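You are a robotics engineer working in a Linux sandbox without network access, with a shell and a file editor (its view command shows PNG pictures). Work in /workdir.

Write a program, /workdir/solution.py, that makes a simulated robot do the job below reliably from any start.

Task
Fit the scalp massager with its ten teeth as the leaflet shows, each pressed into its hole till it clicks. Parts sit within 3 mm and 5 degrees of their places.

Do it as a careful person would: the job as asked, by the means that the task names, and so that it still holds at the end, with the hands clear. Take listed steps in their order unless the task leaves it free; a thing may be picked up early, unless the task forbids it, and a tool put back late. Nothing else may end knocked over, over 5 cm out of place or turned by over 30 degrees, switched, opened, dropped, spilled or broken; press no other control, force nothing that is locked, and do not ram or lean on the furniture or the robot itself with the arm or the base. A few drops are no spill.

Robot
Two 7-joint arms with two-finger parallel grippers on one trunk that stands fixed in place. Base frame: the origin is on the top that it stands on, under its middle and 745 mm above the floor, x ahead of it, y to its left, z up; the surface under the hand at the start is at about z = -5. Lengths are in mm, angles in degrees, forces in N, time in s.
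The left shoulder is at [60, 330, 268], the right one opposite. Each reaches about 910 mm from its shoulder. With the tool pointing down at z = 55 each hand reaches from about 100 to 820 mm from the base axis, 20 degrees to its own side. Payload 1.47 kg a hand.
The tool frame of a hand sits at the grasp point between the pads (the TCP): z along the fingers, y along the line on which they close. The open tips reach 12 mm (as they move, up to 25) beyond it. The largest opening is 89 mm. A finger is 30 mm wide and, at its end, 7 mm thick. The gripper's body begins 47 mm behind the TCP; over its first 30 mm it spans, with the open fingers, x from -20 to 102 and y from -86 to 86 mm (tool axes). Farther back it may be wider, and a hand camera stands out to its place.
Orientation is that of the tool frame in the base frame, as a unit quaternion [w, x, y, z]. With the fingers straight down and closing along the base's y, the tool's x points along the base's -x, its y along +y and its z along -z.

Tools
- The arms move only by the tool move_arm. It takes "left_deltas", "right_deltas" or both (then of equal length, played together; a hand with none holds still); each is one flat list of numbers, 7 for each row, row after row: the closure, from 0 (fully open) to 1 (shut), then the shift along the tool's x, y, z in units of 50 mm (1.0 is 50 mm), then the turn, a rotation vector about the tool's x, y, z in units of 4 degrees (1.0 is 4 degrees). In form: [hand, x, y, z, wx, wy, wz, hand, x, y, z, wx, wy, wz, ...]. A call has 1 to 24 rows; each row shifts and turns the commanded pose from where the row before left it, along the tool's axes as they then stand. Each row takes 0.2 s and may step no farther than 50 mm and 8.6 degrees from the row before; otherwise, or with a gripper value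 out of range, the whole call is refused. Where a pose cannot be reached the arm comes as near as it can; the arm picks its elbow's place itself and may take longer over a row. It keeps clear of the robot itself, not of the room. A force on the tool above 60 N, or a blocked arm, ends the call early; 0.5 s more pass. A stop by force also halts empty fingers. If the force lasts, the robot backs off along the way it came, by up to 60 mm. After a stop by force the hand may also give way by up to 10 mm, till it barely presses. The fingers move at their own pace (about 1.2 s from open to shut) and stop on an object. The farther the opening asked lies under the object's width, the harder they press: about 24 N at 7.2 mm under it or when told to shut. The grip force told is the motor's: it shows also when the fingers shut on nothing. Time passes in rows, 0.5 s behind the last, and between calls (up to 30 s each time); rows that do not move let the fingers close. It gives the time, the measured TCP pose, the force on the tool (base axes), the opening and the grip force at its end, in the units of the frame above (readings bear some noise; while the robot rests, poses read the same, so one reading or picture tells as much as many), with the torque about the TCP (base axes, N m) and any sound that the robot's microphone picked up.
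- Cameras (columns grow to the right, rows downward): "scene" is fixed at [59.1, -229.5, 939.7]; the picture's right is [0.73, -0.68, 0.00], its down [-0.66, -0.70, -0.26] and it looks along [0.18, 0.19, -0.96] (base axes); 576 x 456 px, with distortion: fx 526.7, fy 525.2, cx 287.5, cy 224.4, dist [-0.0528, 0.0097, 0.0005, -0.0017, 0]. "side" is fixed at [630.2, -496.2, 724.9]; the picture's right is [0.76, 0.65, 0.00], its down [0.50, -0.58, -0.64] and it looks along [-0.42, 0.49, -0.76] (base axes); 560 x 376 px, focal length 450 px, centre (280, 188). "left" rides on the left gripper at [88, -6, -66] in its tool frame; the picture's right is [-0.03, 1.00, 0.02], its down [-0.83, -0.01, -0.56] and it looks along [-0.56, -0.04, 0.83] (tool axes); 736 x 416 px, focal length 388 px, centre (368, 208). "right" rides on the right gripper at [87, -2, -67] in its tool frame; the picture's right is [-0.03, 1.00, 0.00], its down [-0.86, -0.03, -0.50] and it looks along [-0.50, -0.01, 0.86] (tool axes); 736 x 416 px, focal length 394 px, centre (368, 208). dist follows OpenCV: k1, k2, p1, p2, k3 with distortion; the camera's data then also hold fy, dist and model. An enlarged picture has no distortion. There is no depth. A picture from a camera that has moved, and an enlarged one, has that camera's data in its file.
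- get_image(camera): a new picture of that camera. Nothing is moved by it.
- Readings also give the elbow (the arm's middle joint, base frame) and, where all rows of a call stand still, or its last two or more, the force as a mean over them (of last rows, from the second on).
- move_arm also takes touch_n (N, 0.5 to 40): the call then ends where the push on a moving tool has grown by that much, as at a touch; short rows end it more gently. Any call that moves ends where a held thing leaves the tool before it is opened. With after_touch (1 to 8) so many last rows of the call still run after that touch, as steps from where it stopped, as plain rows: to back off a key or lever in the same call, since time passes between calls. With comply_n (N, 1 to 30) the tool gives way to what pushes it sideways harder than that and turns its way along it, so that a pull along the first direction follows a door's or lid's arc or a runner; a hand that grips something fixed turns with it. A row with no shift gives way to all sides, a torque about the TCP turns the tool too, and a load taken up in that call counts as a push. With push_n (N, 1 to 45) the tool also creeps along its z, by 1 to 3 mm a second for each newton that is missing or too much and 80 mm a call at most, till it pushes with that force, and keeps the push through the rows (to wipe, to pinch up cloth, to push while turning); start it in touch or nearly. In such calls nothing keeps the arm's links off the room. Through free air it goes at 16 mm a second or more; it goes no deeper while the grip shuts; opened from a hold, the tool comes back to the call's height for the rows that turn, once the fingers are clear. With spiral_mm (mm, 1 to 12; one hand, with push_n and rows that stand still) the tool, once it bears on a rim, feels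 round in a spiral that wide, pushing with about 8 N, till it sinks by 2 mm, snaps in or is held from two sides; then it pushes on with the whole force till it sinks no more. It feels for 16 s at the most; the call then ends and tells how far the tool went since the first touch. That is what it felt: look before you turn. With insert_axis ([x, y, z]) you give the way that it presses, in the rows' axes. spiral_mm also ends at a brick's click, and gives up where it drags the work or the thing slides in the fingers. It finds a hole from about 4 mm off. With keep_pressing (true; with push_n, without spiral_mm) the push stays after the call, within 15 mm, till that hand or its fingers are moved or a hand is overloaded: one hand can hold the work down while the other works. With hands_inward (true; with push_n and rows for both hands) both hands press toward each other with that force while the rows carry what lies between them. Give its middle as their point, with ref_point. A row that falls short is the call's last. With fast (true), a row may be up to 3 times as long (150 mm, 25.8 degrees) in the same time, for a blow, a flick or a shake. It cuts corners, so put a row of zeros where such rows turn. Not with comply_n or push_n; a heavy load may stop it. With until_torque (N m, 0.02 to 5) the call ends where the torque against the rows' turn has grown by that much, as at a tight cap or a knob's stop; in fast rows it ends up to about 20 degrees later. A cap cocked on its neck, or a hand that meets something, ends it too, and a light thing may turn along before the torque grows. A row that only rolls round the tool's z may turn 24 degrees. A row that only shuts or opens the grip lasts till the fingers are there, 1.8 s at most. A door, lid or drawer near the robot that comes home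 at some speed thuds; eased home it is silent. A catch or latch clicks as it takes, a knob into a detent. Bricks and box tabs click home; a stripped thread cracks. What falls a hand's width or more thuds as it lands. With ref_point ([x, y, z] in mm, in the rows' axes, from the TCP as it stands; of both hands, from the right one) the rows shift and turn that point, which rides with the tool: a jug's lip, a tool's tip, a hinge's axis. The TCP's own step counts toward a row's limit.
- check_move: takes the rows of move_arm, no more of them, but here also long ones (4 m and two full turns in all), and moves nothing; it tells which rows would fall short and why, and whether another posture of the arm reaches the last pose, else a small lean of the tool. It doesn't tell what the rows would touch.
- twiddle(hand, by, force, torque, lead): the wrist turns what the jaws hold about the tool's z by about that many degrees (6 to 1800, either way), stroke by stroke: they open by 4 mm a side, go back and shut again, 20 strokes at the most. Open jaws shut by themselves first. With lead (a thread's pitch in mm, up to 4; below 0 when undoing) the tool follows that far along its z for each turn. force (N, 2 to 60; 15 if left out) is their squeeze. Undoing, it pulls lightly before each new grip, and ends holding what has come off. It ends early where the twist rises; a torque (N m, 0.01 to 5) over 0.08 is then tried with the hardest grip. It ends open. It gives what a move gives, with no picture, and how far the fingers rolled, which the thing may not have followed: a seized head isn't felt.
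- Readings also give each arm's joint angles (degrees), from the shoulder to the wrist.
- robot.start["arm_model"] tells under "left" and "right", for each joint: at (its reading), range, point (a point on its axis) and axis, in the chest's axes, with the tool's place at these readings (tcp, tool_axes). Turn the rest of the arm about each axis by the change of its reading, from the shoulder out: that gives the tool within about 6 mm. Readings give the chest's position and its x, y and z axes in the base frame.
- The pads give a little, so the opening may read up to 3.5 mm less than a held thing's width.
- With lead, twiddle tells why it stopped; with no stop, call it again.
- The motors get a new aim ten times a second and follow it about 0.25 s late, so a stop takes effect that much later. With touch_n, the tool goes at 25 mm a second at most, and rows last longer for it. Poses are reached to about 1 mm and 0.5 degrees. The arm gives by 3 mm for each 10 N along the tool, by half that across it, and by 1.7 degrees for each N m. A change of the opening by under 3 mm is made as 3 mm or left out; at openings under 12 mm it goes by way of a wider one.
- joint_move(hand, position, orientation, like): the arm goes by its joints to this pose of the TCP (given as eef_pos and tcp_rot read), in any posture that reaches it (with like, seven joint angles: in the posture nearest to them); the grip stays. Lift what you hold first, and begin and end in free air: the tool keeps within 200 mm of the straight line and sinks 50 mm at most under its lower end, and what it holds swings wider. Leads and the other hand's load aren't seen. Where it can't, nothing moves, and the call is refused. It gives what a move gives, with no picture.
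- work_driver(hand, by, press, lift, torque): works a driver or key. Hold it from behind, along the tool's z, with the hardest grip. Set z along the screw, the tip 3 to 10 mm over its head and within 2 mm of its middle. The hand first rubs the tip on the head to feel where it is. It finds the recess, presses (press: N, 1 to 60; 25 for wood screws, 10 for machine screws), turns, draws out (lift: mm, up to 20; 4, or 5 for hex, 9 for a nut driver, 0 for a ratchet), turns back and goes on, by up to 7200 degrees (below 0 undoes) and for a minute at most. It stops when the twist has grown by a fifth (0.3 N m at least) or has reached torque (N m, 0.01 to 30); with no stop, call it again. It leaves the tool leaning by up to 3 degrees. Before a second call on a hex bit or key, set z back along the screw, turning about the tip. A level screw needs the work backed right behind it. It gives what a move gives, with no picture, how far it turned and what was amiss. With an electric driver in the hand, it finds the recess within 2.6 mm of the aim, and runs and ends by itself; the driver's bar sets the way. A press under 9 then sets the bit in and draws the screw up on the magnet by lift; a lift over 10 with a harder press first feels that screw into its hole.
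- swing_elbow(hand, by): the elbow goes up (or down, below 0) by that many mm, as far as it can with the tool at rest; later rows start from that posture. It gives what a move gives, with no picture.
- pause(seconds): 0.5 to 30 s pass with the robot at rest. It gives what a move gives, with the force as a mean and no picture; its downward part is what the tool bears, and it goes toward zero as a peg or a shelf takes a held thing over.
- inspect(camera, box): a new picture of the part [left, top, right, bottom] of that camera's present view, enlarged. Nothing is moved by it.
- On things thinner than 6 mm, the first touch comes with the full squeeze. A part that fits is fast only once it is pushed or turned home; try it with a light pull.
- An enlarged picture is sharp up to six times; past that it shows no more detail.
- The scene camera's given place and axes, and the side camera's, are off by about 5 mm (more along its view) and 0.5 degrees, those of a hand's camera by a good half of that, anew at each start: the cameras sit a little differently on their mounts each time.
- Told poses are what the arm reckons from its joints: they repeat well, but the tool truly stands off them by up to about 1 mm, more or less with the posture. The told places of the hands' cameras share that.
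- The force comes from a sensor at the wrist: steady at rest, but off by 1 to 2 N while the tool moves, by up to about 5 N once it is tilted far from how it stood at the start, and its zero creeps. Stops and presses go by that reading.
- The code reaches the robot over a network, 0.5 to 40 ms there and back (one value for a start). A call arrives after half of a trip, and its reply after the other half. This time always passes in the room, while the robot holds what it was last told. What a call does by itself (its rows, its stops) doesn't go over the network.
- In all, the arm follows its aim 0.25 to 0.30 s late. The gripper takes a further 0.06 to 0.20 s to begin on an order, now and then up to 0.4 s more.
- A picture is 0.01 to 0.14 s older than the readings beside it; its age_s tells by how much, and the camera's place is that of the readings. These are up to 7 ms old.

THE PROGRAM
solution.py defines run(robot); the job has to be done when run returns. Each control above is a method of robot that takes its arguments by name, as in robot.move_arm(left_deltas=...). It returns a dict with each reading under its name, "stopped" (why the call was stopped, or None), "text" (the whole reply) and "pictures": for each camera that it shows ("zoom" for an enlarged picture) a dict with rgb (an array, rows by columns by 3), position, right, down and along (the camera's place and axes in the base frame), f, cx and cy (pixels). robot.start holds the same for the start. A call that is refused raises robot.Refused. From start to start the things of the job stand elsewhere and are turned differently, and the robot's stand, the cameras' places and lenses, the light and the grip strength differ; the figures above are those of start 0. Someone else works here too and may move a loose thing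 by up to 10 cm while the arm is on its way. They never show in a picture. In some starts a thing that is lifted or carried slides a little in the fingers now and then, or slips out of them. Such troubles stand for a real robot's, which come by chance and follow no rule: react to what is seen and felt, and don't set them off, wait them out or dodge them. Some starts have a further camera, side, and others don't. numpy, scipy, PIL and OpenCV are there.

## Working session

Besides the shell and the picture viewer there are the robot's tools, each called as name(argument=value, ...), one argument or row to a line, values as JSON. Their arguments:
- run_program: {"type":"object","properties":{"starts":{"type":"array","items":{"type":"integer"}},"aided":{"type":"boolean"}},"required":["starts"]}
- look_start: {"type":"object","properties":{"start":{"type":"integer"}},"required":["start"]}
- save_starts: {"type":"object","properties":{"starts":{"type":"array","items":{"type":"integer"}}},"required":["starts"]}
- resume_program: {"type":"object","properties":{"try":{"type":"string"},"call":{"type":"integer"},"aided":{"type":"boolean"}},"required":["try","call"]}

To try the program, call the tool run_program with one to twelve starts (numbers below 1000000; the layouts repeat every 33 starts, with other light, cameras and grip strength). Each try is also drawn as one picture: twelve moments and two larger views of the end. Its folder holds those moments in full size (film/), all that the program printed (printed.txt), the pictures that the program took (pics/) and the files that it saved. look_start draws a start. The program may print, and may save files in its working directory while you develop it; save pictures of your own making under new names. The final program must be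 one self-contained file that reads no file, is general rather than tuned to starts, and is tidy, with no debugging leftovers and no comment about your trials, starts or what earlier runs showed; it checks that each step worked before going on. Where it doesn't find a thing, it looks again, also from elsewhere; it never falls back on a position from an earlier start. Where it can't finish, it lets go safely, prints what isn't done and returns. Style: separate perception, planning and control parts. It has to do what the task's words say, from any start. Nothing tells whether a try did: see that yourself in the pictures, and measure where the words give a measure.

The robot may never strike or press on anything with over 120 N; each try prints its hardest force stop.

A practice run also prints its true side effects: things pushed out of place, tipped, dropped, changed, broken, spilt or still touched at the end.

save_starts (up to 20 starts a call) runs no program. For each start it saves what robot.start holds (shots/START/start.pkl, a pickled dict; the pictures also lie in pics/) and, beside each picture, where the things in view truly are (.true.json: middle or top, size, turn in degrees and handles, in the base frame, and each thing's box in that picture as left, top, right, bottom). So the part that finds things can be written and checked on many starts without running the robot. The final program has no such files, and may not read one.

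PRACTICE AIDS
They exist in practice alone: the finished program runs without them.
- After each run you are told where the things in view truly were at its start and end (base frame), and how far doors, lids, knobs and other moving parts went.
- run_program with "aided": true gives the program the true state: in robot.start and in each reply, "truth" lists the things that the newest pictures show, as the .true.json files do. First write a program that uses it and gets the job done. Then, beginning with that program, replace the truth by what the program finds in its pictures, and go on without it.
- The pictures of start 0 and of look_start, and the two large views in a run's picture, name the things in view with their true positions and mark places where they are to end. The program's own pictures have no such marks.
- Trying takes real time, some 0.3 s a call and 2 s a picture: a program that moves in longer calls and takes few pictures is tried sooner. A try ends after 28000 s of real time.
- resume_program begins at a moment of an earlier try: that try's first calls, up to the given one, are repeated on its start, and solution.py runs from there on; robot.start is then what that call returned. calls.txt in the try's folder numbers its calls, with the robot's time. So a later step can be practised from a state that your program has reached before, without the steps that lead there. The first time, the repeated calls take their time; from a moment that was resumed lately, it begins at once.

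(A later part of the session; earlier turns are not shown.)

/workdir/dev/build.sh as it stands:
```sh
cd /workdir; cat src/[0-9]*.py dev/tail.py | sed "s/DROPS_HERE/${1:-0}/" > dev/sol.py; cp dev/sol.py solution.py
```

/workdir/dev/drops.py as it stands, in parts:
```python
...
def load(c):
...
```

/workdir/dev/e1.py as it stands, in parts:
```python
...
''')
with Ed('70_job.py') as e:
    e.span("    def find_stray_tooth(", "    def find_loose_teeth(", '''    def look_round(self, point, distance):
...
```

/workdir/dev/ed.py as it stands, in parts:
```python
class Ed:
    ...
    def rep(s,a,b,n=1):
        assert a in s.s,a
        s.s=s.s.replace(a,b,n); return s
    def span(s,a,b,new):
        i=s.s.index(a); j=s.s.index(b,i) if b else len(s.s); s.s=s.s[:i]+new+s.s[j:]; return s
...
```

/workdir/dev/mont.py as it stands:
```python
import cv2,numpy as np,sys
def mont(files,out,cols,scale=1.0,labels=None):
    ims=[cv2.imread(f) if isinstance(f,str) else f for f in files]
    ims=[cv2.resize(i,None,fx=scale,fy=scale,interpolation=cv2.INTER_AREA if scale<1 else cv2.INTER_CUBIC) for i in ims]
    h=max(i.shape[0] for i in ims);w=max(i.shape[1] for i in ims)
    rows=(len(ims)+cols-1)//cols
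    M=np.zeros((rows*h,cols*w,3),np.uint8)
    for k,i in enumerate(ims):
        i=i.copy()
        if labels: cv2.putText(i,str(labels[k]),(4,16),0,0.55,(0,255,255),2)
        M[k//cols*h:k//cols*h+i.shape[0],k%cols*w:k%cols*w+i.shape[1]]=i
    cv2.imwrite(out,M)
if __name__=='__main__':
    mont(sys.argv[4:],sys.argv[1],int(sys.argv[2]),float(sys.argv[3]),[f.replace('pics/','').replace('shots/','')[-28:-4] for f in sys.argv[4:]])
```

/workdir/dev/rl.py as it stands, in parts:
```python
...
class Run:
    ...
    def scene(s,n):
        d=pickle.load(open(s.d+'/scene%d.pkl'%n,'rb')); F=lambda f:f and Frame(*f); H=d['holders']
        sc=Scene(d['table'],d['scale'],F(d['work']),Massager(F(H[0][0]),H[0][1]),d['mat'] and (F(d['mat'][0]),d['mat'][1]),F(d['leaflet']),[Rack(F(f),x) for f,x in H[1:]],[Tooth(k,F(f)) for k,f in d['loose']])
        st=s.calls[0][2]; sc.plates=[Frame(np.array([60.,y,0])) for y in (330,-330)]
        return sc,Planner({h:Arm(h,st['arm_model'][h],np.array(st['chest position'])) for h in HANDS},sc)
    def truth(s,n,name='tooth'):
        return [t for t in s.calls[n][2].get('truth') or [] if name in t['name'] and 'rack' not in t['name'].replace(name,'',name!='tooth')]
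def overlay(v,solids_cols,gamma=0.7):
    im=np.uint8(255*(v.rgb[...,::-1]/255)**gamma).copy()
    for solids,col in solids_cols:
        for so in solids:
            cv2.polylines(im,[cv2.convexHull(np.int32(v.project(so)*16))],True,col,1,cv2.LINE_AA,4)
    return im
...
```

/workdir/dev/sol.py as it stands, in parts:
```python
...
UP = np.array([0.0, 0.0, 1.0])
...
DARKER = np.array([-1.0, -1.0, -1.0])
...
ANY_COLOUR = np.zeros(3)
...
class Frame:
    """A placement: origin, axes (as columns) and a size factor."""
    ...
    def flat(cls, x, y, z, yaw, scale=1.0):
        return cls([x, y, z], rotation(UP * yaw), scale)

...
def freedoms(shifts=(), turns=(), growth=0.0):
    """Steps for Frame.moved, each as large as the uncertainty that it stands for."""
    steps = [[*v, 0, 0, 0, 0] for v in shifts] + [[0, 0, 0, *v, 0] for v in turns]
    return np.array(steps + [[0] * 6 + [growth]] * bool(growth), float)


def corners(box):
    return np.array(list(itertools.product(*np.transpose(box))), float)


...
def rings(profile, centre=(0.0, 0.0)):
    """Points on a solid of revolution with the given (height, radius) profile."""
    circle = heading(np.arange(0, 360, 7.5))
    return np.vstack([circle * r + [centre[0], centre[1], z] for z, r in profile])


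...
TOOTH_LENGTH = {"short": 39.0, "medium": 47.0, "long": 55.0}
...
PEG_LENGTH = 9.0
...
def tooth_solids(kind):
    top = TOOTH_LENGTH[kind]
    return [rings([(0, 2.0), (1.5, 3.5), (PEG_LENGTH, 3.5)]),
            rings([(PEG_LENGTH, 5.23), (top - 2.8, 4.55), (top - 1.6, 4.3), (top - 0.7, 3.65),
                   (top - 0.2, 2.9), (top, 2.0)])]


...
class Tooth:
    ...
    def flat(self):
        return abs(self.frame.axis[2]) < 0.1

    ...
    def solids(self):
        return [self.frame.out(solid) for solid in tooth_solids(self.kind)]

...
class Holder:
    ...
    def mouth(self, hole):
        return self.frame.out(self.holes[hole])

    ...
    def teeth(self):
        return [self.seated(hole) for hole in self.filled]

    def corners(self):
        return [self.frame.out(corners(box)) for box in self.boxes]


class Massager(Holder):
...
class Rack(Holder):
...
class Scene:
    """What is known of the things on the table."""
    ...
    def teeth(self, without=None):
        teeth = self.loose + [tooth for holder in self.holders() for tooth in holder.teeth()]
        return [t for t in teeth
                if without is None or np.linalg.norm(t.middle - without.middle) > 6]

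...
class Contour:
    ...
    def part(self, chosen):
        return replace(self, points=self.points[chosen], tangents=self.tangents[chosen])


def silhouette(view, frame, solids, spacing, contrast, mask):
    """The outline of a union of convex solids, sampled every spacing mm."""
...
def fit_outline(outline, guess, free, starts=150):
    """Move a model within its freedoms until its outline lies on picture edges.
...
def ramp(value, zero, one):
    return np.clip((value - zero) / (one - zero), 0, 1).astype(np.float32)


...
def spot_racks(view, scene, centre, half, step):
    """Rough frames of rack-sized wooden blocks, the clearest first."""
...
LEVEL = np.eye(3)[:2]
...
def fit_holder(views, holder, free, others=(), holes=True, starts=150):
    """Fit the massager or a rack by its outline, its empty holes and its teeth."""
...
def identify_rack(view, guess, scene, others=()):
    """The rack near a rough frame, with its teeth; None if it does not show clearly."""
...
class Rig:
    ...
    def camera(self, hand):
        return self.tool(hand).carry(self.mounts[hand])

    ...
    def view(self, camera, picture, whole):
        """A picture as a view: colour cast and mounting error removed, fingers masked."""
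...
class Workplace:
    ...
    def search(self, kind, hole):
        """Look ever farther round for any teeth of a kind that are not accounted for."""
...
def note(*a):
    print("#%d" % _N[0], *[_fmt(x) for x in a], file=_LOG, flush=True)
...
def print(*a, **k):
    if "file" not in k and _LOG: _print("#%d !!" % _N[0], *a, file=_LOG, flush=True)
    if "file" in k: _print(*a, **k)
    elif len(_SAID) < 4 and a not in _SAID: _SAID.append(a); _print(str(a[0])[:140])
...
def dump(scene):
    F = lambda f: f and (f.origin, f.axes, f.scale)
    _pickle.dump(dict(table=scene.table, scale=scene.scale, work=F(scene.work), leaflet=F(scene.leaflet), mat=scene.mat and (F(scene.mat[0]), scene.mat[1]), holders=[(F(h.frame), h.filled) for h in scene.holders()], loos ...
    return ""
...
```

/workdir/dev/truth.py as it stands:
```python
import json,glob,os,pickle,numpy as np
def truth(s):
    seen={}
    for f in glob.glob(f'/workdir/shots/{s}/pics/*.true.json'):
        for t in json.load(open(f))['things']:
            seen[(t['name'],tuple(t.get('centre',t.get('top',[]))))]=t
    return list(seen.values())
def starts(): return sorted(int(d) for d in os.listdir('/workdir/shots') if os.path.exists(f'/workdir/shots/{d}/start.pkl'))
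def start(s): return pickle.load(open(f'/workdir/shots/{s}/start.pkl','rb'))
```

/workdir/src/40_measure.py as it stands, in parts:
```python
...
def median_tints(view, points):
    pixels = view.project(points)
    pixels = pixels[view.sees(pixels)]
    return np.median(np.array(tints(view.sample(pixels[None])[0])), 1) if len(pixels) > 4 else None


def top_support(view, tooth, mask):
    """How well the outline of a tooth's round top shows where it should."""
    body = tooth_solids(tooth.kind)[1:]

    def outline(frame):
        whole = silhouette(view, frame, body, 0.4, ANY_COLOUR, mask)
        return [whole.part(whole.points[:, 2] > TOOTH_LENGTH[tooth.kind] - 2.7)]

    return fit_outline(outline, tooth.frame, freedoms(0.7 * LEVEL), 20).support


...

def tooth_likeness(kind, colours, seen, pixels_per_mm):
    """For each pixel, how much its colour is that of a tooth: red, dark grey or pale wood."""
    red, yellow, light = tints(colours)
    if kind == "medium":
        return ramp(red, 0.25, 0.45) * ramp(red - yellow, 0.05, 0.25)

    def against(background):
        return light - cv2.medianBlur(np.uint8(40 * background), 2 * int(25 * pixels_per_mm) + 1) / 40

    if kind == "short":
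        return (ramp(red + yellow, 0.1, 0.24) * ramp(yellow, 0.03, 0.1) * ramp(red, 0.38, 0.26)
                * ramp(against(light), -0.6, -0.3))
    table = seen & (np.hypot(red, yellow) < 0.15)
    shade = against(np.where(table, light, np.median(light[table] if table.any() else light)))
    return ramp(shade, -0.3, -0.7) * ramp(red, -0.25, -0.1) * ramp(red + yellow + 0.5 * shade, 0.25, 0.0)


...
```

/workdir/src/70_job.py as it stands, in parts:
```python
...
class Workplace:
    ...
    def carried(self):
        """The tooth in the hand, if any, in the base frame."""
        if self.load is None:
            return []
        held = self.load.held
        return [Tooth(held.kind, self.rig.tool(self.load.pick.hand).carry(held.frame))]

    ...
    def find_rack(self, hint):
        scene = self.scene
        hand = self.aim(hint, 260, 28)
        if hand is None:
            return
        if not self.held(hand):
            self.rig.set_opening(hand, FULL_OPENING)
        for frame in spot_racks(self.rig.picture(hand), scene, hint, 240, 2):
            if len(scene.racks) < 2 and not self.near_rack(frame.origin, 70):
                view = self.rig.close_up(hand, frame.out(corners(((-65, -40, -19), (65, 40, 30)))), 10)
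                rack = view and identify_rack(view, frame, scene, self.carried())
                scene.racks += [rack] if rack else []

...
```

View /workdir/dev/m.png

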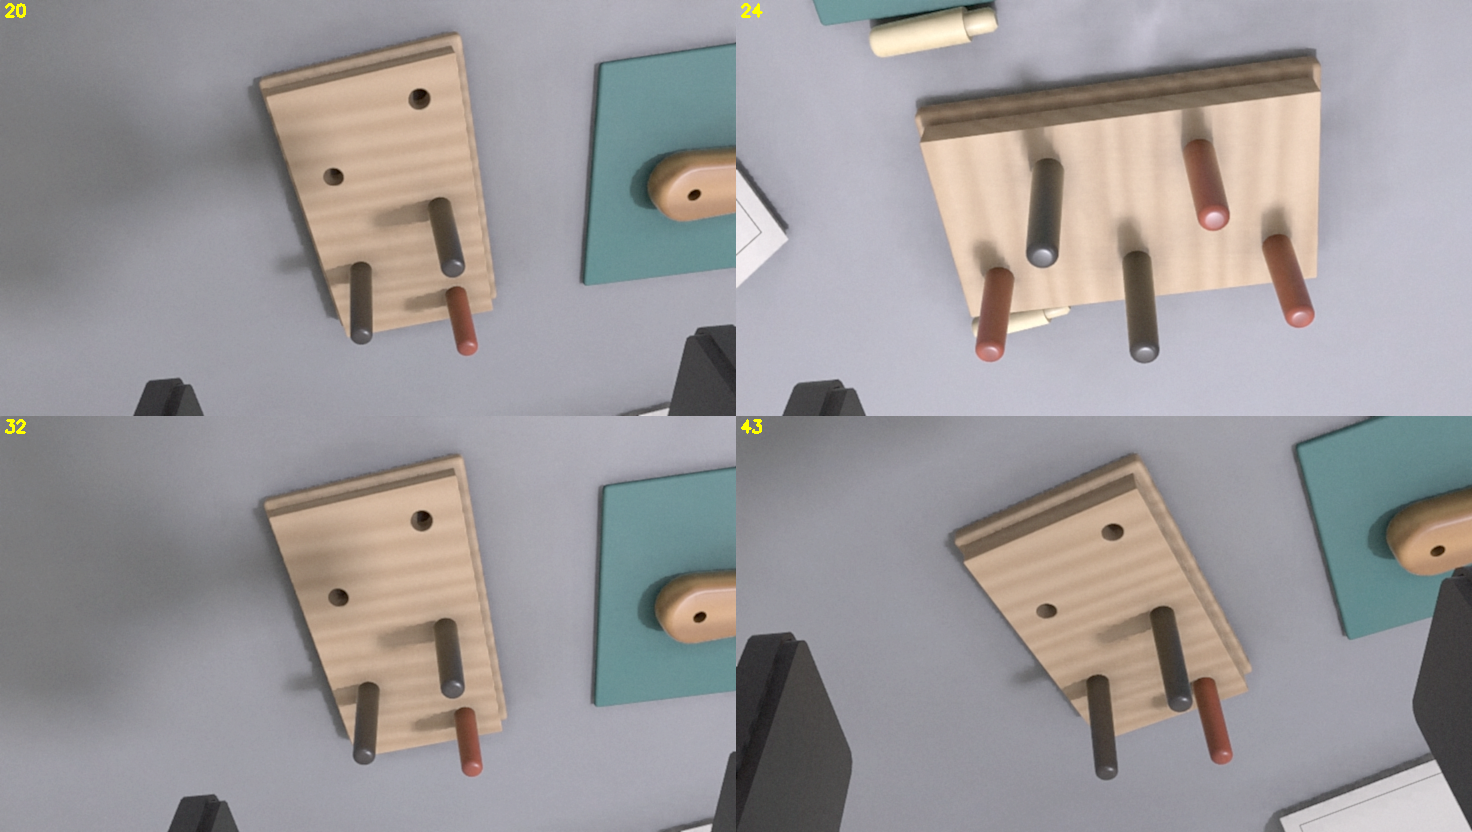

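```bash
cd /workdir/dev && cat rl.py; cat > t27.py <<'E'
from rl import *
r=Run('25_47')
for t in r.truth(20): print({k:v for k,v in t.items() if k in('name','middle','top','size','turn')})
E
python3 t27.py
```

```text
from off import *
class Run:
    def __init__(s,name):
        r,st=name.split('_'); s.d='/workdir/runs/%03d_start%s'%(int(r),st)
        s.calls,s.views=pickle.load(open(s.d+'/calls.pkl','rb'))
    def view(s,n,cam=None):
        (n,cam),=[k for k in s.views if k[0]==n and cam in (None,k[1])]
        m=pickle.loads(s.views[n,cam]); pic=dict(m['pic'],rgb=cv2.imread('%s/v%03d_%s.png'%(s.d,n,cam))[...,::-1].copy())
        v=View(pic); v.camera=Frame(m['origin'],v.camera.axes); v.white=m['white']; v.name=cam
        if m['tool']:
            v.tool=Frame(*m['tool']); v.opening=m['opening']
            v.blocked=v.cover([v.tool.out(corners(b)) for b in hand_boxes(m['opening'])[:4]],2)
        return v
    def tool(s,n,hand):
        while hand+'_eef_pos' not in s.calls[n][2]: n-=1
        r=s.calls[n][2]; w,x,y,z=r[hand+'_tcp_rot']
        return Frame(r[hand+'_eef_pos'],Rotation.from_quat([x,y,z,w]).as_matrix())
    def scene(s,n):
        d=pickle.load(open(s.d+'/scene%d.pkl'%n,'rb')); F=lambda f:f and Frame(*f); H=d['holders']
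        sc=Scene(d['table'],d['scale'],F(d['work']),Massager(F(H[0][0]),H[0][1]),d['mat'] and (F(d['mat'][0]),d['mat'][1]),F(d['leaflet']),[Rack(F(f),x) for f,x in H[1:]],[Tooth(k,F(f)) for k,f in d['loose']])
        st=s.calls[0][2]; sc.plates=[Frame(np.array([60.,y,0])) for y in (330,-330)]
        return sc,Planner({h:Arm(h,st['arm_model'][h],np.array(st['chest position'])) for h in HANDS},sc)
    def truth(s,n,name='tooth'):
        return [t for t in s.calls[n][2].get('truth') or [] if name in t['name'] and 'rack' not in t['name'].replace(name,'',name!='tooth')]
def overlay(v,solids_cols,gamma=0.7):
    im=np.uint8(255*(v.rgb[...,::-1]/255)**gamma).copy()
    for solids,col in solids_cols:
        for so in solids:
            cv2.polylines(im,[cv2.convexHull(np.int32(v.project(so)*16))],True,col,1,cv2.LINE_AA,4)
    return im
from mont import mont
{'name': 'long wooden tooth', 'size': [10.0, 10.0, 55.0]}
{'name': 'medium wooden tooth', 'size': [10.0, 10.0, 47.0]}
{'name': 'short wooden tooth', 'size': [10.0, 10.0, 39.0]}
{'name': 'medium wooden tooth', 'size': [10.0, 10.0, 47.0]}
{'name': 'long wooden tooth', 'size': [10.0, 10.0, 55.0]}
{'name': 'long wooden tooth', 'size': [10.0, 10.0, 55.0]}
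{'name': 'medium wooden tooth', 'size': [10.0, 10.0, 47.0]}
{'name': 'short wooden tooth', 'size': [10.0, 10.0, 39.0]}
{'name': 'medium wooden tooth', 'size': [10.0, 10.0, 47.0]}
{'name': 'long wooden tooth', 'size': [10.0, 10.0, 55.0]}
```

```bash
cd /workdir/dev && cat > t27.py <<'E'
from rl import *
import sol
r=Run('25_47')
for t in r.calls[0][2]['truth']:
    if 'tooth' not in t['name'] or 'rack' in t['name']: print({k:v for k,v in t.items() if k!='box'})
sc,pl=r.scene(297)
print(sc.table,sc.scale)
v=r.view(20)
rack=Rack(Frame.flat(270.4,-120.9,16.4,0,sc.scale))
for f in spot_racks(r.view(19),sc,np.array([270,-120,16.]),240,2):
    print(f.origin,f.yaw)
    fit=fit_holder([v],Rack(f),freedoms(4*LEVEL,[4*UP]),(),holes=False); print(fit.frame.origin,fit.frame.yaw,fit.parts)
    out=[]
    for turn in (0,180):
        rk=Rack(Frame.flat(*fit.frame.origin,fit.frame.yaw+turn,sc.scale),{1:'long',2:'medium',4:'long'})
        out.append(overlay(v,[(rk.corners(),(0,255,0)),([s for t in rk.teeth() for s in t.solids()],(255,0,0))]))
    cv2.imwrite('m.png',np.hstack(out)); break
E
python3 t27.py
```

```text
{'name': 'tooth rack', 'centre': [347.0, 290.0, 8.0], 'size': [80.0, 130.0, 19.0], 'yaw': -104.0, 'tilt': 0, 'foot_top_z': [-1.0, 18.0]}
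{'name': 'leaflet', 'centre': [553.0, 63.0, 124.0], 'size': [396.0, 181.0, 250.0], 'yaw': -91.0, 'tilt': 0, 'foot_top_z': [-1.0, 249.0]}
{'name': 'tooth rack', 'centre': [271.0, -119.0, 8.0], 'size': [80.0, 130.0, 19.0], 'yaw': -99.0, 'tilt': 0, 'foot_top_z': [-1.0, 18.0]}
{'name': 'wooden massager back', 'centre': [329.0, 90.0, 11.0], 'size': [210.0, 50.0, 16.0], 'yaw': -103.0, 'tilt': 0, 'foot_top_z': [3.0, 19.0]}
{'name': 'green rubber mat', 'centre': [329.0, 89.0, 1.0], 'size': [255.0, 111.0, 4.0], 'yaw': -103.0, 'tilt': 0, 'foot_top_z': [-1.0, 3.0]}
{'name': 'muslin', 'centre': [440.0, 566.0, 20.0], 'corners': [[358.0, 555.0, 15.0], [377.0, 453.0, -1.0], [504.0, 494.0, -1.0], [466.0, 643.0, 18.0]], 'top_z': 71.0, 'own_corners': [[504.0, 494.0, -1.0], [506.0, 610.0, 0.0], [404.0, 629.0, -1.0], [377.0, 453.0, -1.0]], 'lies_open': 0.21}
-2.7767210665718522 1.0088172670367197
[ 270.  -120.    16.4] 172.0
[ 272.3 -121.3   16.4] 171.2519125433711 [0.5214636603133765]
```

View /workdir/dev/m.png

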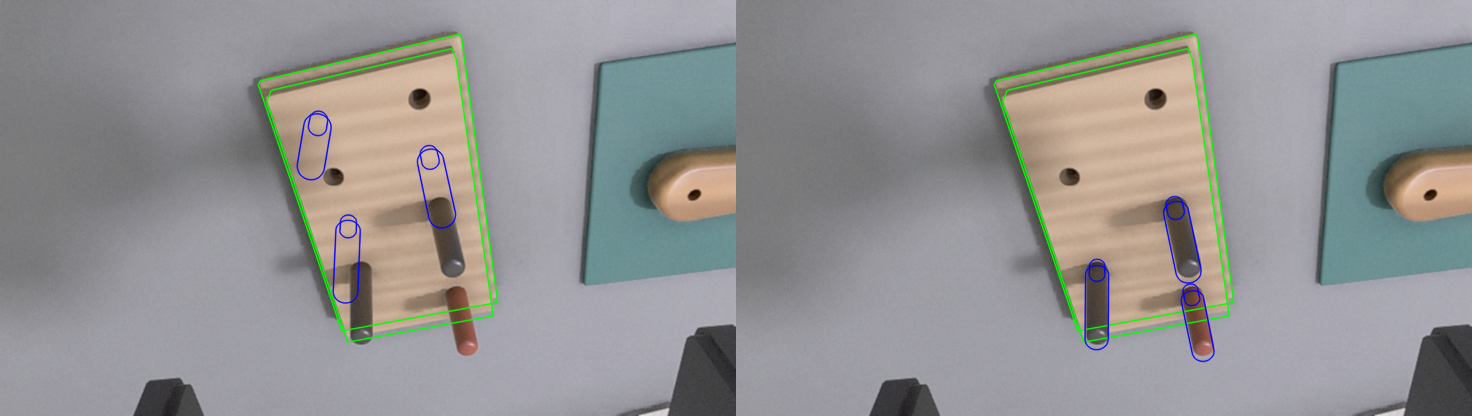

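```bash
cd /workdir/dev && cat off.py; grep -n "def fit_outline" -A48 ../src/20_view.py; grep -n "def freedoms" -A8 ../src/20_view.py; cd ../runs; grep -h " rack " 0{17,18,19,20,21,22,23,24,25}*/log.txt | sed 's/.*\] \[\([0-9. ]*\)\] \[[0-9. ]*\]$/\1/' | awk '{m=9; for(i=1;i<=NF;i++) if($i<m) m=$i; print m}' | sort -n | tr '\n' ' '; du -sh .
```

```text
import sys,time; sys.path.insert(0,'/workdir/dev')
from sol import *
import sol
sol.note=lambda *a:None
import builtins; print=builtins.print
from truth import truth,start,starts
np.set_printoptions(precision=1,suppress=True,linewidth=200)
import pickle,os,glob,json
RACK_SLOTS=np.array(list(Rack.holes.values()),float)
def _massager(s,sc):
    f=f'/workdir/dev/cache/m{s}.pkl'
    if not os.path.exists(f):
        os.makedirs('/workdir/dev/cache',exist_ok=True)
        vs=[View(p) for p in start(s)['pictures'].values()]
        for v in vs: v.white=white_balance(v)
        (score,fr),v=max(((spot_massager(v,sc,(320,0),640,5),v) for v in vs),key=lambda a:a[0][0])
        score,fr=spot_massager(v,sc,fr.origin,160,1.5)
        pickle.dump((fr.origin[:2],fr.yaw),open(f,'wb'))
    return pickle.load(open(f,'rb'))
def scene_of(s,things=None):
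    T=things or truth(s); st=start(s)
    chest=np.array(st['chest position'],float)
    arms={h:Arm(h,st['arm_model'][h],chest) for h in HANDS}
    sc=Scene(plates=[Frame(a.shoulder*[1,1,0]) for a in arms.values()])
    teeth=[t for t in T if 'wooden tooth' in t['name']]
    up=[t for t in teeth if t['tilt']<20]
    k=sc.scale=float(np.mean([t['size'][2]/TOOTH_LENGTH[t['name'].split()[0]] for t in up]))
    sc.table=float(np.median([t['foot_top_z'][0] for t in up]))-10*k
    m=[t for t in T if 'massager' in t['name']]
    xy,yaw=(m[0]['centre'][:2],m[0]['yaw']) if m else _massager(s,sc)
    sc.massager=Massager(Frame.flat(*xy,sc.table+20*k,yaw,k))
    sc.work=Frame.flat(*xy,0,yaw)
    sc.mat=(Frame.flat(*xy,sc.table+4*k,yaw),((-125,-56,-5),(125,56,0)))
    for t in T:
        if t['name']=='leaflet':
            q=t['size'][0]/420; c=np.array(t['centre'])-heading(t['yaw']+90)*t['size'][1]/2
            sc.leaflet=Frame.flat(c[0],c[1],sc.table,t['yaw'],q).carry(Frame([0,0,0],rotation([60,0,0])))
    for sign in (-1,1):
        own=[u for u in up if sign*sc.massager.frame.into(u['centre'])[0]>110]
        P=np.array([u['centre'][:2] for u in own]); best=None
        for perm in itertools.permutations(range(5),len(own)):
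            Q=RACK_SLOTS[list(perm),:2]*k; a=(P-P.mean(0))@[1,1j]; b=(Q-Q.mean(0))@[1,1j]
            z=np.sum(a*np.conj(b)); z/=abs(z); e=np.abs(a-z*b).max(); o=P.mean(0)@[1,1j]-z*(Q.mean(0)@[1,1j])
            e+=3*abs(np.cos(np.angle(z)-np.radians(yaw)))+min([1]+[abs(o-complex(*t['centre'][:2]))/30 for t in T if t['name']=='tooth rack'])+abs(sc.massager.frame.into([o.real,o.imag,0])[1])/500
            if best is None or e<best[0]: best=(e,perm,o,z)
        e,perm,o,z=best
        sc.racks.append(Rack(Frame.flat(o.real,o.imag,sc.table+19*k,np.degrees(np.angle(z)),k),{h:u['name'].split()[0] for h,u in zip(perm,own)}))
    sc.work=Frame.flat(*xy,0,bearing(sc.racks[1].frame.origin-sc.racks[0].frame.origin))
    for u in teeth:
        if u['tilt']>60:
            def err(t):
                e=0
                for f in glob.glob(f'/workdir/shots/{s}/pics/*.true.json'):
                    v=View(st['pictures'][f.split('_')[-1].split('.')[0]])
                    for w in json.load(open(f))['things']:
                        if w.get('centre')==u['centre'] and 'box' in w:
                            px=v.project(np.vstack(t.solids())); b=np.array(w['box'])
                            e+=np.abs(px.max(0)-px.min(0)-(b[2:]-b[:2])).sum()
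                return e
            sc.loose.append(min((sc.lying(u['name'].split()[0],np.array(u['centre']),u['yaw']+d) for d in (0,90)),key=err))
    return sc,Planner(arms,sc),st

def draw(sc,P,c,half=110,px=1.0,title=''):
    n=int(2*half*px); im=np.full((n,n,3),235,np.uint8)
    def poly(p,col): 
        q=((np.asarray(p)[:,:2]-c[:2])[:,::-1]*-px+n/2); cv2.fillConvexPoly(im,cv2.convexHull(np.int32(q*16)),col,cv2.LINE_AA,4)
    for f,b in [(p,PLATE_BOX) for p in sc.plates]: poly(f.out(corners(b)),(90,90,90)); poly(f.out(rings([(0,63)])),(200,200,200));poly(f.out(rings([(0,50)])),(255,255,255))
    poly(sc.mat[0].out(corners(sc.mat[1])),(90,150,60))
    for h in sc.holders():
        for k,col in zip(h.corners()[::-1],((70,130,170),(100,170,210))): poly(k,col)
    if sc.leaflet: poly(sc.leaflet.out([(-210,0,0),(210,0,0),(-210,300,0),(210,300,0)]),(255,200,200))
    for t in sc.teeth():
        for so in t.solids(): poly(so,dict(short=(255,0,0),medium=(0,0,200),long=(0,0,0))[t.kind])
    return im
138:def fit_outline(outline, guess, free, starts=150):
139-    """Move a model within its freedoms until its outline lies on picture edges.
140-
141-    outline(frame) gives the model's contours. The first round tries many
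142-    starting points on a linearised model; the later ones polish the best.
143-    """
144-    state = np.zeros(len(free))
145-    fit = Fit(guess, 0.0, [], 0)
146-    for spread, tries in ((1.0, starts), (0.2, starts // 5 + 1), (0.0, 1)):
147-        frame = guess.moved(state @ free)
148-        nudged = [guess.moved((state + 0.01 * e) @ free) for e in np.eye(len(free))]
149-        slopes, places, strengths, widths, owner = [], [], [], [], []
150-        contours = outline(frame)
151-        for index, c in enumerate(contours):
152-            if len(c.points) == 0:
153-                continue
154-            pixels = c.view.project(frame.out(c.points))
155-            ahead = c.view.project(frame.out(c.points + 0.05 * c.tangents))
156-            normals = unit(ahead - pixels)[:, ::-1] * [1, -1]
157-            slope = np.stack([np.sum((c.view.project(f.out(c.points)) - pixels) * normals, 1)
158-                              for f in nudged], 1) / 0.01
159-            reach = int(min(7 + 2.2 * spread * np.linalg.norm(slope, axis=1).max(), 160))
160-            place, strength = edges_across(c, pixels, normals, reach)
161-            slopes.append(slope)
162-            places.append(place)
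163-            strengths.append(strength)
164-            widths += [0.7 + 0.08 * c.view.pixels_per_mm(frame.origin)] * len(pixels)
165-            owner += [index] * len(pixels)
166-        if len(owner) < 6:
167-            return Fit(guess, 0.0, [0.0] * len(contours), len(owner))
168-        slope, place, strength = np.vstack(slopes), np.vstack(places), np.vstack(strengths)
169-        width, owner = np.array(widths), np.array(owner)
170-        steps = spread * np.random.default_rng(0).normal(size=(tries, len(free)))
171-        steps[0] = 0
172-        loose = spread * np.linalg.norm(slope, axis=1)
173-        for slack in (0.3, 0.2, 0.12, 0.06, 0.03, 0.0, 0.0, 0.0):
174-            sigma = width + slack * loose
175-            miss = (place - (steps @ slope.T)[..., None]) / sigma[:, None]
176-            match = strength * np.exp(-0.5 * miss ** 2)
177-            nearest = match.argmax(-1)
178-            match = match.max(-1)
179-            weighted = (0.2 * match / sigma ** 2)[:, None, :] * slope.T
180-            target = place[np.arange(len(place)), nearest]
181-            steps = np.linalg.solve(weighted @ slope + np.eye(len(free)),
182-                                    weighted @ target[..., None] - state[:, None])[..., 0]
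183-        best = np.argmax(match.mean(1) - 0.004 * np.sum((state + steps) ** 2, 1))
184-        state = state + steps[best]
185-        parts = [float(match[best][owner == i].mean()) if np.any(owner == i) else 0.0
186-                 for i in range(len(contours))]
0 0.286 0.34 0.341 0.347 0.349 0.352 0.404 0.423 0.459 0.501 0.503 0.503 0.591 0.633 0.66 0.671 0.687 0.69 0.697 0.709 0.892 0.995 1.05 1.07 1.09 1.1 1.1 1.17 1.18 1.18 1.18 1.19 1.2 1.2 1.2 1.2 1.2 1.2 1.2 1.2 1.2 1.2 1.2 1.2 1.3 1.3 1.3 1.3 1.3 1.3 1.3 1.3 1.3 1.3 1.3 1.3 1.3 1.3 1.3 1.3 1.3 1.3 1.3 1.3 1.3 1.3 1.3 1.3 1.3 1.3 1.3 1.3 1.4 1.4 1.5 1.5 1.5 1.5 1.5 1.5 1.5 1.5 1.5 1.5 1.5 1.5 1.5 1.5 1.5 1.5 1.5 1.5 1.5 1.5 1.5 1.5 1.5 1.5 1.5 1.5 1.5 4.5G	.grep: 019*/log.txt: No such file or directory
grep: 020*/log.txt: No such file or directory
grep: 022*/log.txt: No such file or directory
grep: 023*/log.txt: No such file or directory
```

```bash
cd /workdir/dev && cat > t28.py <<'E'
from rl import *
import re
cases=[]
for d in sorted(glob.glob('/workdir/runs/02[145]_start*')):
    name=d.split('/')[-1].replace('_start','_')
    try: r=Run(name)
    except Exception: continue
    log=open(d+'/log.txt').read()
    m=re.search(r'measured \[(.*?)\] (\S+) (\S+)',log); o=np.array(m[1].split(),float); k=float(m[3])
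    T=r.calls[0][2]['truth']
    for x in re.finditer(r'#(\d+) rack \[(.*?)\]',log):
        n=int(x[1]); p=np.array(x[2].split(),float)
        if n>60: continue
        sc=Scene(o[2]-20*k,k,massager=Massager(Frame.flat(*o,float(m[2]),k)))
        try:
            g=min(spot_racks(r.view(n-1),sc,p,240,2),key=lambda f:np.linalg.norm(f.origin-p))
        except Exception as e: continue
        T=[t for c in r.calls[:n+1] for t in c[2].get('truth') or [] if 'wooden tooth' in t['name'] and t['tilt']<20]
        cases.append((name,n,sc.table,k,g.origin,g.yaw,{(t['name'].split()[0],*t['centre'][:2]) for t in T}))
pickle.dump(cases,open('cache/racks.pkl','wb')); print(len(cases))
E
python3 t28.py
cat > t29.py <<'E'
from rl import *
cases=pickle.load(open('cache/racks.pkl','rb')); R={}
for dz,dk in eval(sys.argv[1]):
  ok=0;out=[];t0=time.time()
  for name,n,table,k,o,yaw,T in cases:
    r=R.setdefault(name,None) or Run(name); R[name]=r
    v=r.view(n); sc=Scene(table+dz,k+dk); s=v.camera.origin-o
    rack=identify_rack(v,Frame.flat(*(o+s*dz/s[2]),yaw,k+dk),sc)
    if rack is None: out.append(f'{name}#{n}:none'); continue
    got={h:next((t[0] for t in T if np.linalg.norm(rack.mouth(h)[:2]-t[1:])<8),None) for h in rack.holes}
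    if {h:x for h,x in got.items() if x}!=rack.filled or len(rack.filled)<3: out.append(f'{name}#{n}:WRONG')
    else: ok+=1
  print(dz,dk,ok,len(cases),out,round(time.time()-t0))
E
python3 t29.py "[(0,0),(-2,0.01),(2,-0.01)]"
```

```text
65
0 0 53 65 ['024_26#27:WRONG', '024_31#25:none', '024_31#29:none', '024_31#33:none', '024_31#37:none', '024_31#41:none', '025_47#20:none', '025_47#28:none', '025_47#32:none', '025_47#39:none', '025_50#19:none', '025_50#35:none'] 16
-2 0.01 51 65 ['021_50#19:none', '024_26#27:WRONG', '024_29#24:WRONG', '024_31#25:none', '024_31#29:none', '024_31#33:none', '024_31#37:none', '024_31#41:none', '024_33#20:none', '025_47#20:none', '025_47#28:none', '025_47#32:none', '025_47#39:none', '025_50#19:none'] 15
2 -0.01 56 65 ['024_31#25:none', '024_31#29:none', '024_31#33:none', '024_31#37:none', '025_47#20:none', '025_47#28:none', '025_47#32:none', '025_47#39:none', '025_50#35:none'] 15
```

```bash
cd /workdir/dev && grep -h " rack \|measured" ../runs/024_start{26,31}/log.txt ../runs/025_start50/log.txt | cut -c1-150; python3 - <<'E'
from rl import *
ims=[cv2.resize(np.uint8(Run(a).view(n).rgb[...,::-1]),(552,312)) for a,n in (('24_26',27),('24_31',25),('24_31',33),('24_31',41),('25_50',19),('25_50',35))]
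cv2.imwrite('m.png',np.vstack([np.hstack(ims[:3]),np.hstack(ims[3:])]))
E
```

```text
#9 measured [216.1 117.0 13.2] -98.6 1.08 [0.47 0.839 0.597 0.902]
#15 rack [246.2 333.8 12.1] [None long long long medium] [0.87 0.776 0.738] [1.3 1.5 1.5 1.5 1.5] [1.8 7.2]
#27 rack [200.1 -83.0 12.1] [short medium medium medium long] [0.476 0.858] [1.17 1.4 1.5 1.4 1.5] [6.9 2.2]
#9 measured [301.2 -55.1 17.2] -82.0 0.929 [0.441 0.763 0.637 0.473]
#21 rack [341.1 -270.8 16.2] [medium medium long short long] [0.799 0.771] [1.5 1.5 1.5 1.3 1.5] [7.2 1.9]
#25 rack [260.0 138.1 16.2] [long long medium short medium] [0.691 0.045 0.512] [0.49 0.53 0.51 0.352 0.872] [2.8 1.8]
#29 rack [260.2 138.1 16.2] [long long medium None medium] [0.695 0.075 0.517] [0.456 0.529 0.504 0.349 0.891] [2.7 2.0]
#33 rack [259.1 138.1 16.2] [None long medium short short] [0.714 0.055 0.285] [0.286 0.647 0.509 0.338 0.844] [2.6 2.1]
#37 rack [262.1 138.6 16.2] [None None short short short] [0.811 0.039 0.046] [0.376 0.311 0 0.726 0.695] [1.8 2.1]
#41 rack [253.7 137.0 16.2] [long long medium None medium] [0.555 0.873 0.774] [1.5 1.5 1.4 1.3 1.5] [7.1 1.7]
#9 measured [171.4 65.7 13.7] -100.8 0.974 [0.658 0.785 0.596 0.393]
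#19 rack [214.2 293.5 12.7] [medium long long medium long] [0.627 0.723] [1.4 0.633 1.4 0.686 0.65] [2.7 4.8]
#29 rack [122.5 -118.8 12.7] [None medium long None medium] [0.565 0.866 0.72] [1.3 1.5 1.5 1.2 1.5] [1.7 6.9]
#35 rack [214.1 293.8 12.7] [medium long long medium long] [0.55 0.786] [1.5 1.5 1.5 1.5 1.5] [2.5 7.4]
#289   stopped stopped in row 3 (right hand): the held thing left the tool; the commanded pose is now the measured one
#289 !! At hole 3 of the near row: the right arm was stopped on its way (stopped in row 3 (right hand): the held thing left the tool; the commanded po
```

View /workdir/dev/m.png

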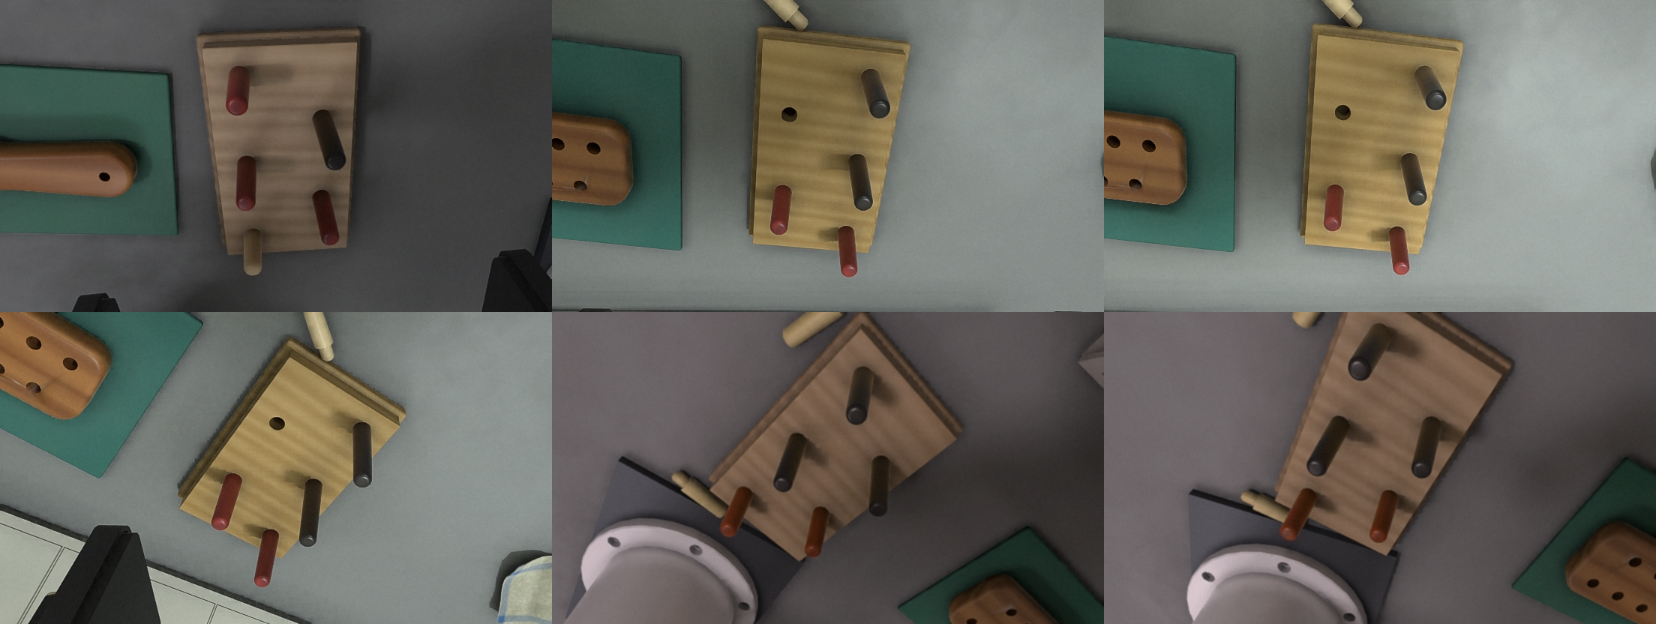

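```bash
cd /workdir/dev && cat ed.py; grep -n "top_support\|read_hole" ../src/*.py; python3 - <<'E'
from ed import Ed
with Ed('40_measure.py') as e:
    e.span('def top_support','def tooth_likeness','''def fit_top(view, holder, hole, kind, slack):
    """Fit a holder by the round top of a tooth in one hole, or by the rim of the empty hole."""
    at = holder.holes[hole]

    def outline(frame):
        if kind is None:
            return [silhouette(view, frame, [rings([(0, holder.bore)], at)], 0.5, DARKER, view.blocked)]
        whole = silhouette(view, frame, [tooth_solids(kind)[1] + at - PEG_LENGTH * UP], 0.4,
                           ANY_COLOUR, view.blocked)
        return [whole.part(whole.points[:, 2] > TOOTH_LENGTH[kind] - PEG_LENGTH - 2.7)]

    return fit_outline(outline, holder.frame, freedoms(slack * LEVEL), int(30 * slack))


def read_hole(view, holder, hole, slack):
    """What a hole holds, by shape and colour: evidence, kind of tooth or None, and the holder's place."""
    fits = {kind: fit_top(view, holder, hole, kind, slack) for kind in (*TOOTH_LENGTH, None)}
    evidence = {kind: fit.support for kind, fit in fits.items()}
    wood = median_tints(view, holder.frame.out(np.vstack([rings([(0, 9)], at) for at in holder.holes.values()])))
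    above = median_tints(view, holder.frame.out(rings([(z, 1.5) for z in range(12, 27, 2)], holder.holes[hole])))
    if wood is not None and above is not None:
        red, _, light = above - wood
        redness, darkness = ramp(red, 0.12, 0.3), ramp(light, -0.4, -0.75)
        evidence["medium"] += 0.5 * redness
        evidence["long"] += 0.5 * (1 - redness) * darkness
        for kind in ("short", None):
            evidence[kind] += 0.3 * (1 - redness) * (1 - darkness)
    kind = max(evidence, key=evidence.get)
    return evidence[kind], kind, fits[kind].frame.origin


def identify_rack(view, guess, scene, others=()):
    """The rack near a rough frame, with its teeth; None if it does not show clearly."""
    rack = Rack(guess)
    frame = fit_holder([view], rack, freedoms(4 * LEVEL, [4 * UP]), others, holes=False).frame
    choices = []
    for turn in (0, 180):
        rack.frame = Frame.flat(*frame.origin, frame.yaw + turn, scene.scale)
        for slack in (3.0, 0.8):
            evidence, kinds, places = zip(*[read_hole(view, rack, slot, slack) for slot in rack.holes])
            rack.frame = Frame.flat(*np.median(places, 0), rack.frame.yaw, scene.scale)
        choices.append((evidence, rack.frame, kinds))
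    evidence, rack.frame, kinds = max(choices, key=lambda choice: sum(choice[0]))
    rack.filled = {slot: kind for slot, kind in enumerate(kinds) if kind and evidence[slot] > 0.6}
    fit = fit_holder([view], rack, freedoms(LEVEL, [1.5 * UP]), others)
    rack.frame = fit.frame
    note("rack", fit.frame.origin, kinds, fit.parts, evidence, [sum(c[0]) for c in choices])
    return rack if np.median(evidence) > 0.9 and fit.support > 0.35 else None


''')
E
sh build.sh; python3 t29.py "[(0,0),(-2,0.01),(2,-0.01),(-3,0),(3,0)]"
```

```text
class Ed:
    def __init__(s,p): s.p='/workdir/src/'+p; s.s=open(s.p).read()
    def rep(s,a,b,n=1):
        assert a in s.s,a
        s.s=s.s.replace(a,b,n); return s
    def span(s,a,b,new):
        i=s.s.index(a); j=s.s.index(b,i) if b else len(s.s); s.s=s.s[:i]+new+s.s[j:]; return s
    def __enter__(s): return s
    def __exit__(s,t,*a):
        if t is None: open(s.p,'w').write(s.s)
../src/40_measure.py:108:def top_support(view, tooth, mask):
../src/40_measure.py:119:def read_hole(view, holder, hole):
../src/40_measure.py:123:    evidence = {kind: top_support(view, holder.seated(hole, kind), view.blocked) for kind in TOOTH_LENGTH}
../src/40_measure.py:145:        readings = [read_hole(view, rack, slot) for slot in rack.holes]
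0 0 60 65 ['024_31#25:WRONG', '024_31#29:WRONG', '024_31#37:none', '025_47#39:none', '025_50#35:none'] 34
-2 0.01 61 65 ['024_31#25:WRONG', '024_31#29:WRONG', '024_31#37:none', '025_47#39:none'] 34
2 -0.01 60 65 ['024_31#25:WRONG', '024_31#29:none', '024_31#37:none', '025_47#39:none', '025_50#35:none'] 32
-3 0 61 65 ['021_4#26:none', '024_31#37:none', '024_32#19:none', '025_47#39:none'] 33
3 0 57 65 ['021_50#19:none', '024_17#18:none', '024_17#28:none', '024_24#29:WRONG', '024_31#21:none', '024_31#33:WRONG', '024_31#37:none', '025_47#39:none'] 35
```

```bash
cd /workdir/dev && cat > t30.py <<'E'
from rl import *
cases=pickle.load(open('cache/racks.pkl','rb')); out=[]
for name,n,table,k,o,yaw,T in cases:
    if f'{name}#{n}' not in sys.argv[1:]: continue
    r=Run(name); v=r.view(n); sc=Scene(table,k); g=Frame.flat(*o,yaw,k)
    fit=fit_holder([v],Rack(g),freedoms(4*LEVEL,[4*UP]),(),holes=False); print(name,n,o,yaw,fit.frame.origin,fit.frame.yaw,fit.parts, [(t['centre'],t['size'],t['foot_top_z']) for t in r.calls[n][2]['truth'] if 'rack' in t['name']],k)
    out.append(overlay(v,[(Rack(g).corners()[:1],(0,0,255)),(Rack(fit.frame).corners(),(0,255,0))]))
cv2.imwrite('m.png',np.vstack([np.hstack(out[:2]),np.hstack(out[2:])]))
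E
python3 t30.py 024_31#25 024_31#37 025_47#39 025_50#35
```

```text
024_31 25 [254.  136.1  16.3] 8.0 [260.  138.1  16.3] 9.388493785441078 [0.6875674893385947] [([254.0, 138.0, 8.0], [74.0, 120.0, 18.0], [-1.0, 16.0]), ([340.0, -270.0, 8.0], [74.0, 120.0, 18.0], [-1.0, 16.0])] 0.929
024_31 37 [262.1 138.6  16.3] 4.0 [262.2 138.6  16.3] 9.626191612372729 [0.809499704431831] [([340.0, -270.0, 8.0], [74.0, 120.0, 18.0], [-1.0, 16.0]), ([254.0, 138.0, 8.0], [74.0, 120.0, 18.0], [-1.0, 16.0])] 0.929
025_47 39 [ 298.3 -125.8   16.4] 84.0 [ 295.1 -126.3   16.4] 81.57132718295341 [0.28476758895420223] [([271.0, -119.0, 8.0], [80.0, 130.0, 19.0], [-1.0, 18.0]), ([347.0, 290.0, 8.0], [80.0, 130.0, 19.0], [-1.0, 18.0])] 1.01
025_50 35 [210.1 293.8  12.7] 172.0 [206.9 297.2  12.7] 168.07628829928743 [0.49060849734528905] [([215.0, 293.0, 3.0], [78.0, 126.0, 18.0], [-6.0, 12.0]), ([124.0, -119.0, 3.0], [78.0, 126.0, 18.0], [-6.0, 12.0])] 0.974
```

View /workdir/dev/m.png

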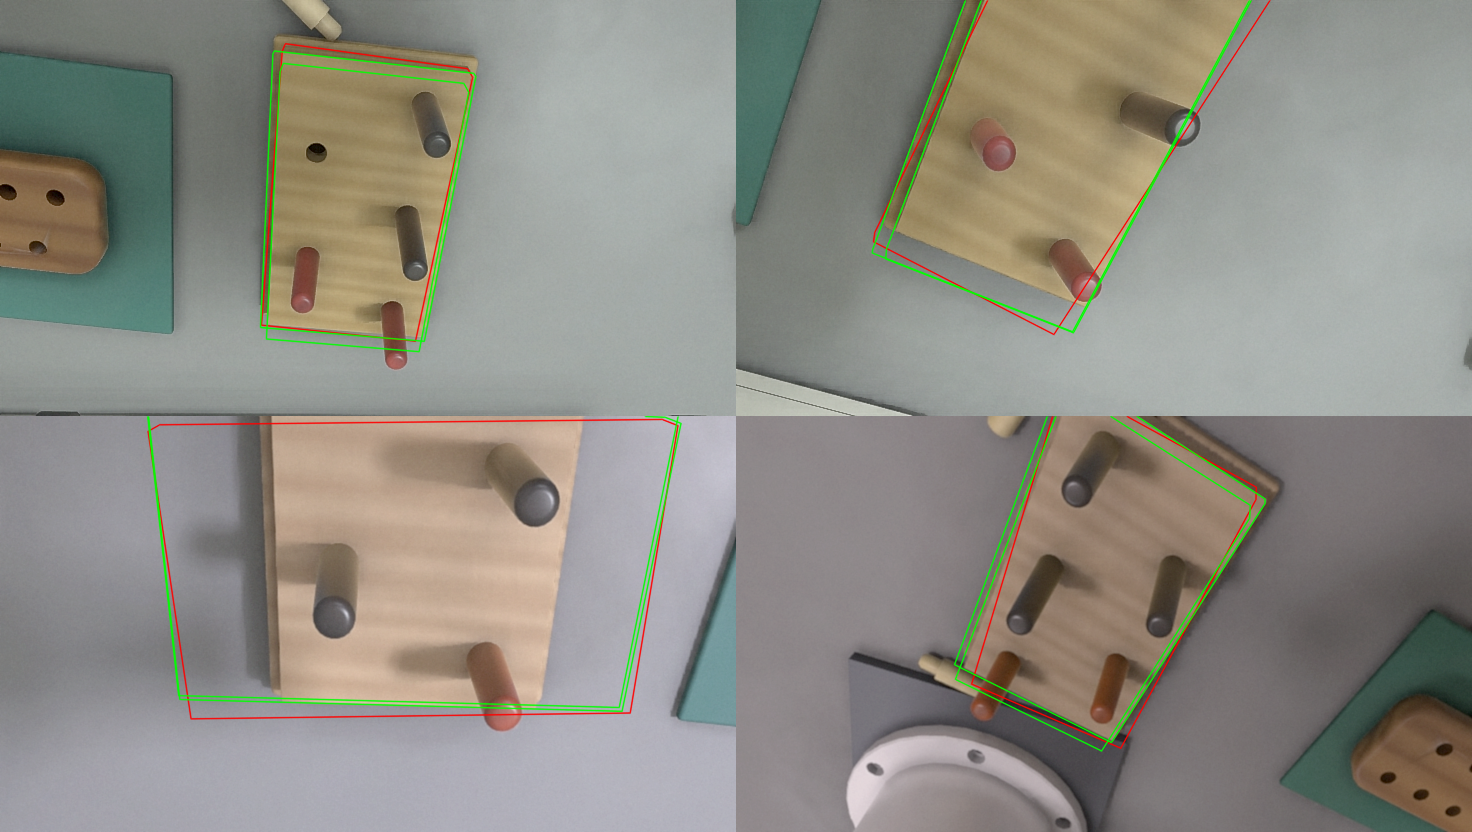

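```bash
cd /workdir/dev && python3 - <<'E'
from ed import Ed
with Ed('40_measure.py') as e:
    e.span('def identify_rack','def tooth_likeness','''def read_rack(view, frame, slack):
    """The evidence for each hole, and the rack as its holes and teeth place and fill it."""
    evidence, kinds, places = zip(*[read_hole(view, Rack(frame), slot, slack) for slot in Rack.holes])
    filled = {slot: kind for slot, kind in enumerate(kinds) if kind and evidence[slot] > 0.8}
    return evidence, Rack(Frame.flat(*np.median(places, 0), frame.yaw, frame.scale), filled)


def identify_rack(view, guess, others=()):
    """The rack near a rough frame, with its teeth; None if it does not show clearly."""
    frame = fit_holder([view], Rack(guess), freedoms(3 * LEVEL, [3 * UP]), others, holes=False).frame
    frames = [Frame.flat(*place, frame.yaw + turn, frame.scale) for turn in (0, 180)
              for place in (guess.origin, *frame.out([(-5, 0, 0), (0, 0, 0), (5, 0, 0)]))]
    _, rack = max((read_rack(view, frame, 2.5) for frame in frames), key=lambda read: sum(read[0]))
    for slack in (1.5, 0.8):
        fit = fit_holder([view], rack, freedoms(0.7 * LEVEL, [1.5 * UP]), others)
        evidence, rack = read_rack(view, fit.frame, slack)
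    note("rack", rack.frame.origin, list(rack.filled.items()), fit.parts, evidence)
    return rack if np.median(evidence) > 0.9 and fit.support > 0.35 else None


''')
with Ed('70_job.py') as e:
    e.rep('identify_rack(view, frame, scene, self.carried())','identify_rack(view, frame, self.carried())')
E
sed -i 's/k+dk),sc)/k+dk))/' t29.py; sh build.sh; python3 t29.py "[(0,0),(-2,0.01),(2,-0.01)]" & python3 t29.py "[(-3,0),(3,0)]"; wait
```

```text
-3 0 58 65 ['021_18#24:WRONG', '024_31#37:none', '024_32#15:none', '024_32#19:none', '025_35#17:WRONG', '025_35#25:WRONG', '025_47#39:none'] 83
3 0 46 65 ['021_19#18:WRONG', '021_21#20:WRONG', '021_21#26:WRONG', '024_24#25:WRONG', '024_26#15:WRONG', '024_29#24:WRONG', '024_31#37:none', '024_31#41:WRONG', '024_32#19:WRONG', '024_33#16:WRONG', '025_37#19:WRONG', '025_45#18:WRONG', '025_45#22:WRONG', '025_47#20:none', '025_47#24:WRONG', '025_47#28:none', '025_47#32:WRONG', '025_47#39:none', '025_47#43:none'] 84
0 0 63 65 ['024_31#37:none', '025_47#39:none'] 83
-2 0.01 62 65 ['024_31#37:none', '025_47#39:none', '025_47#43:WRONG'] 84
2 -0.01 63 65 ['024_31#37:none', '025_47#39:none'] 84
```

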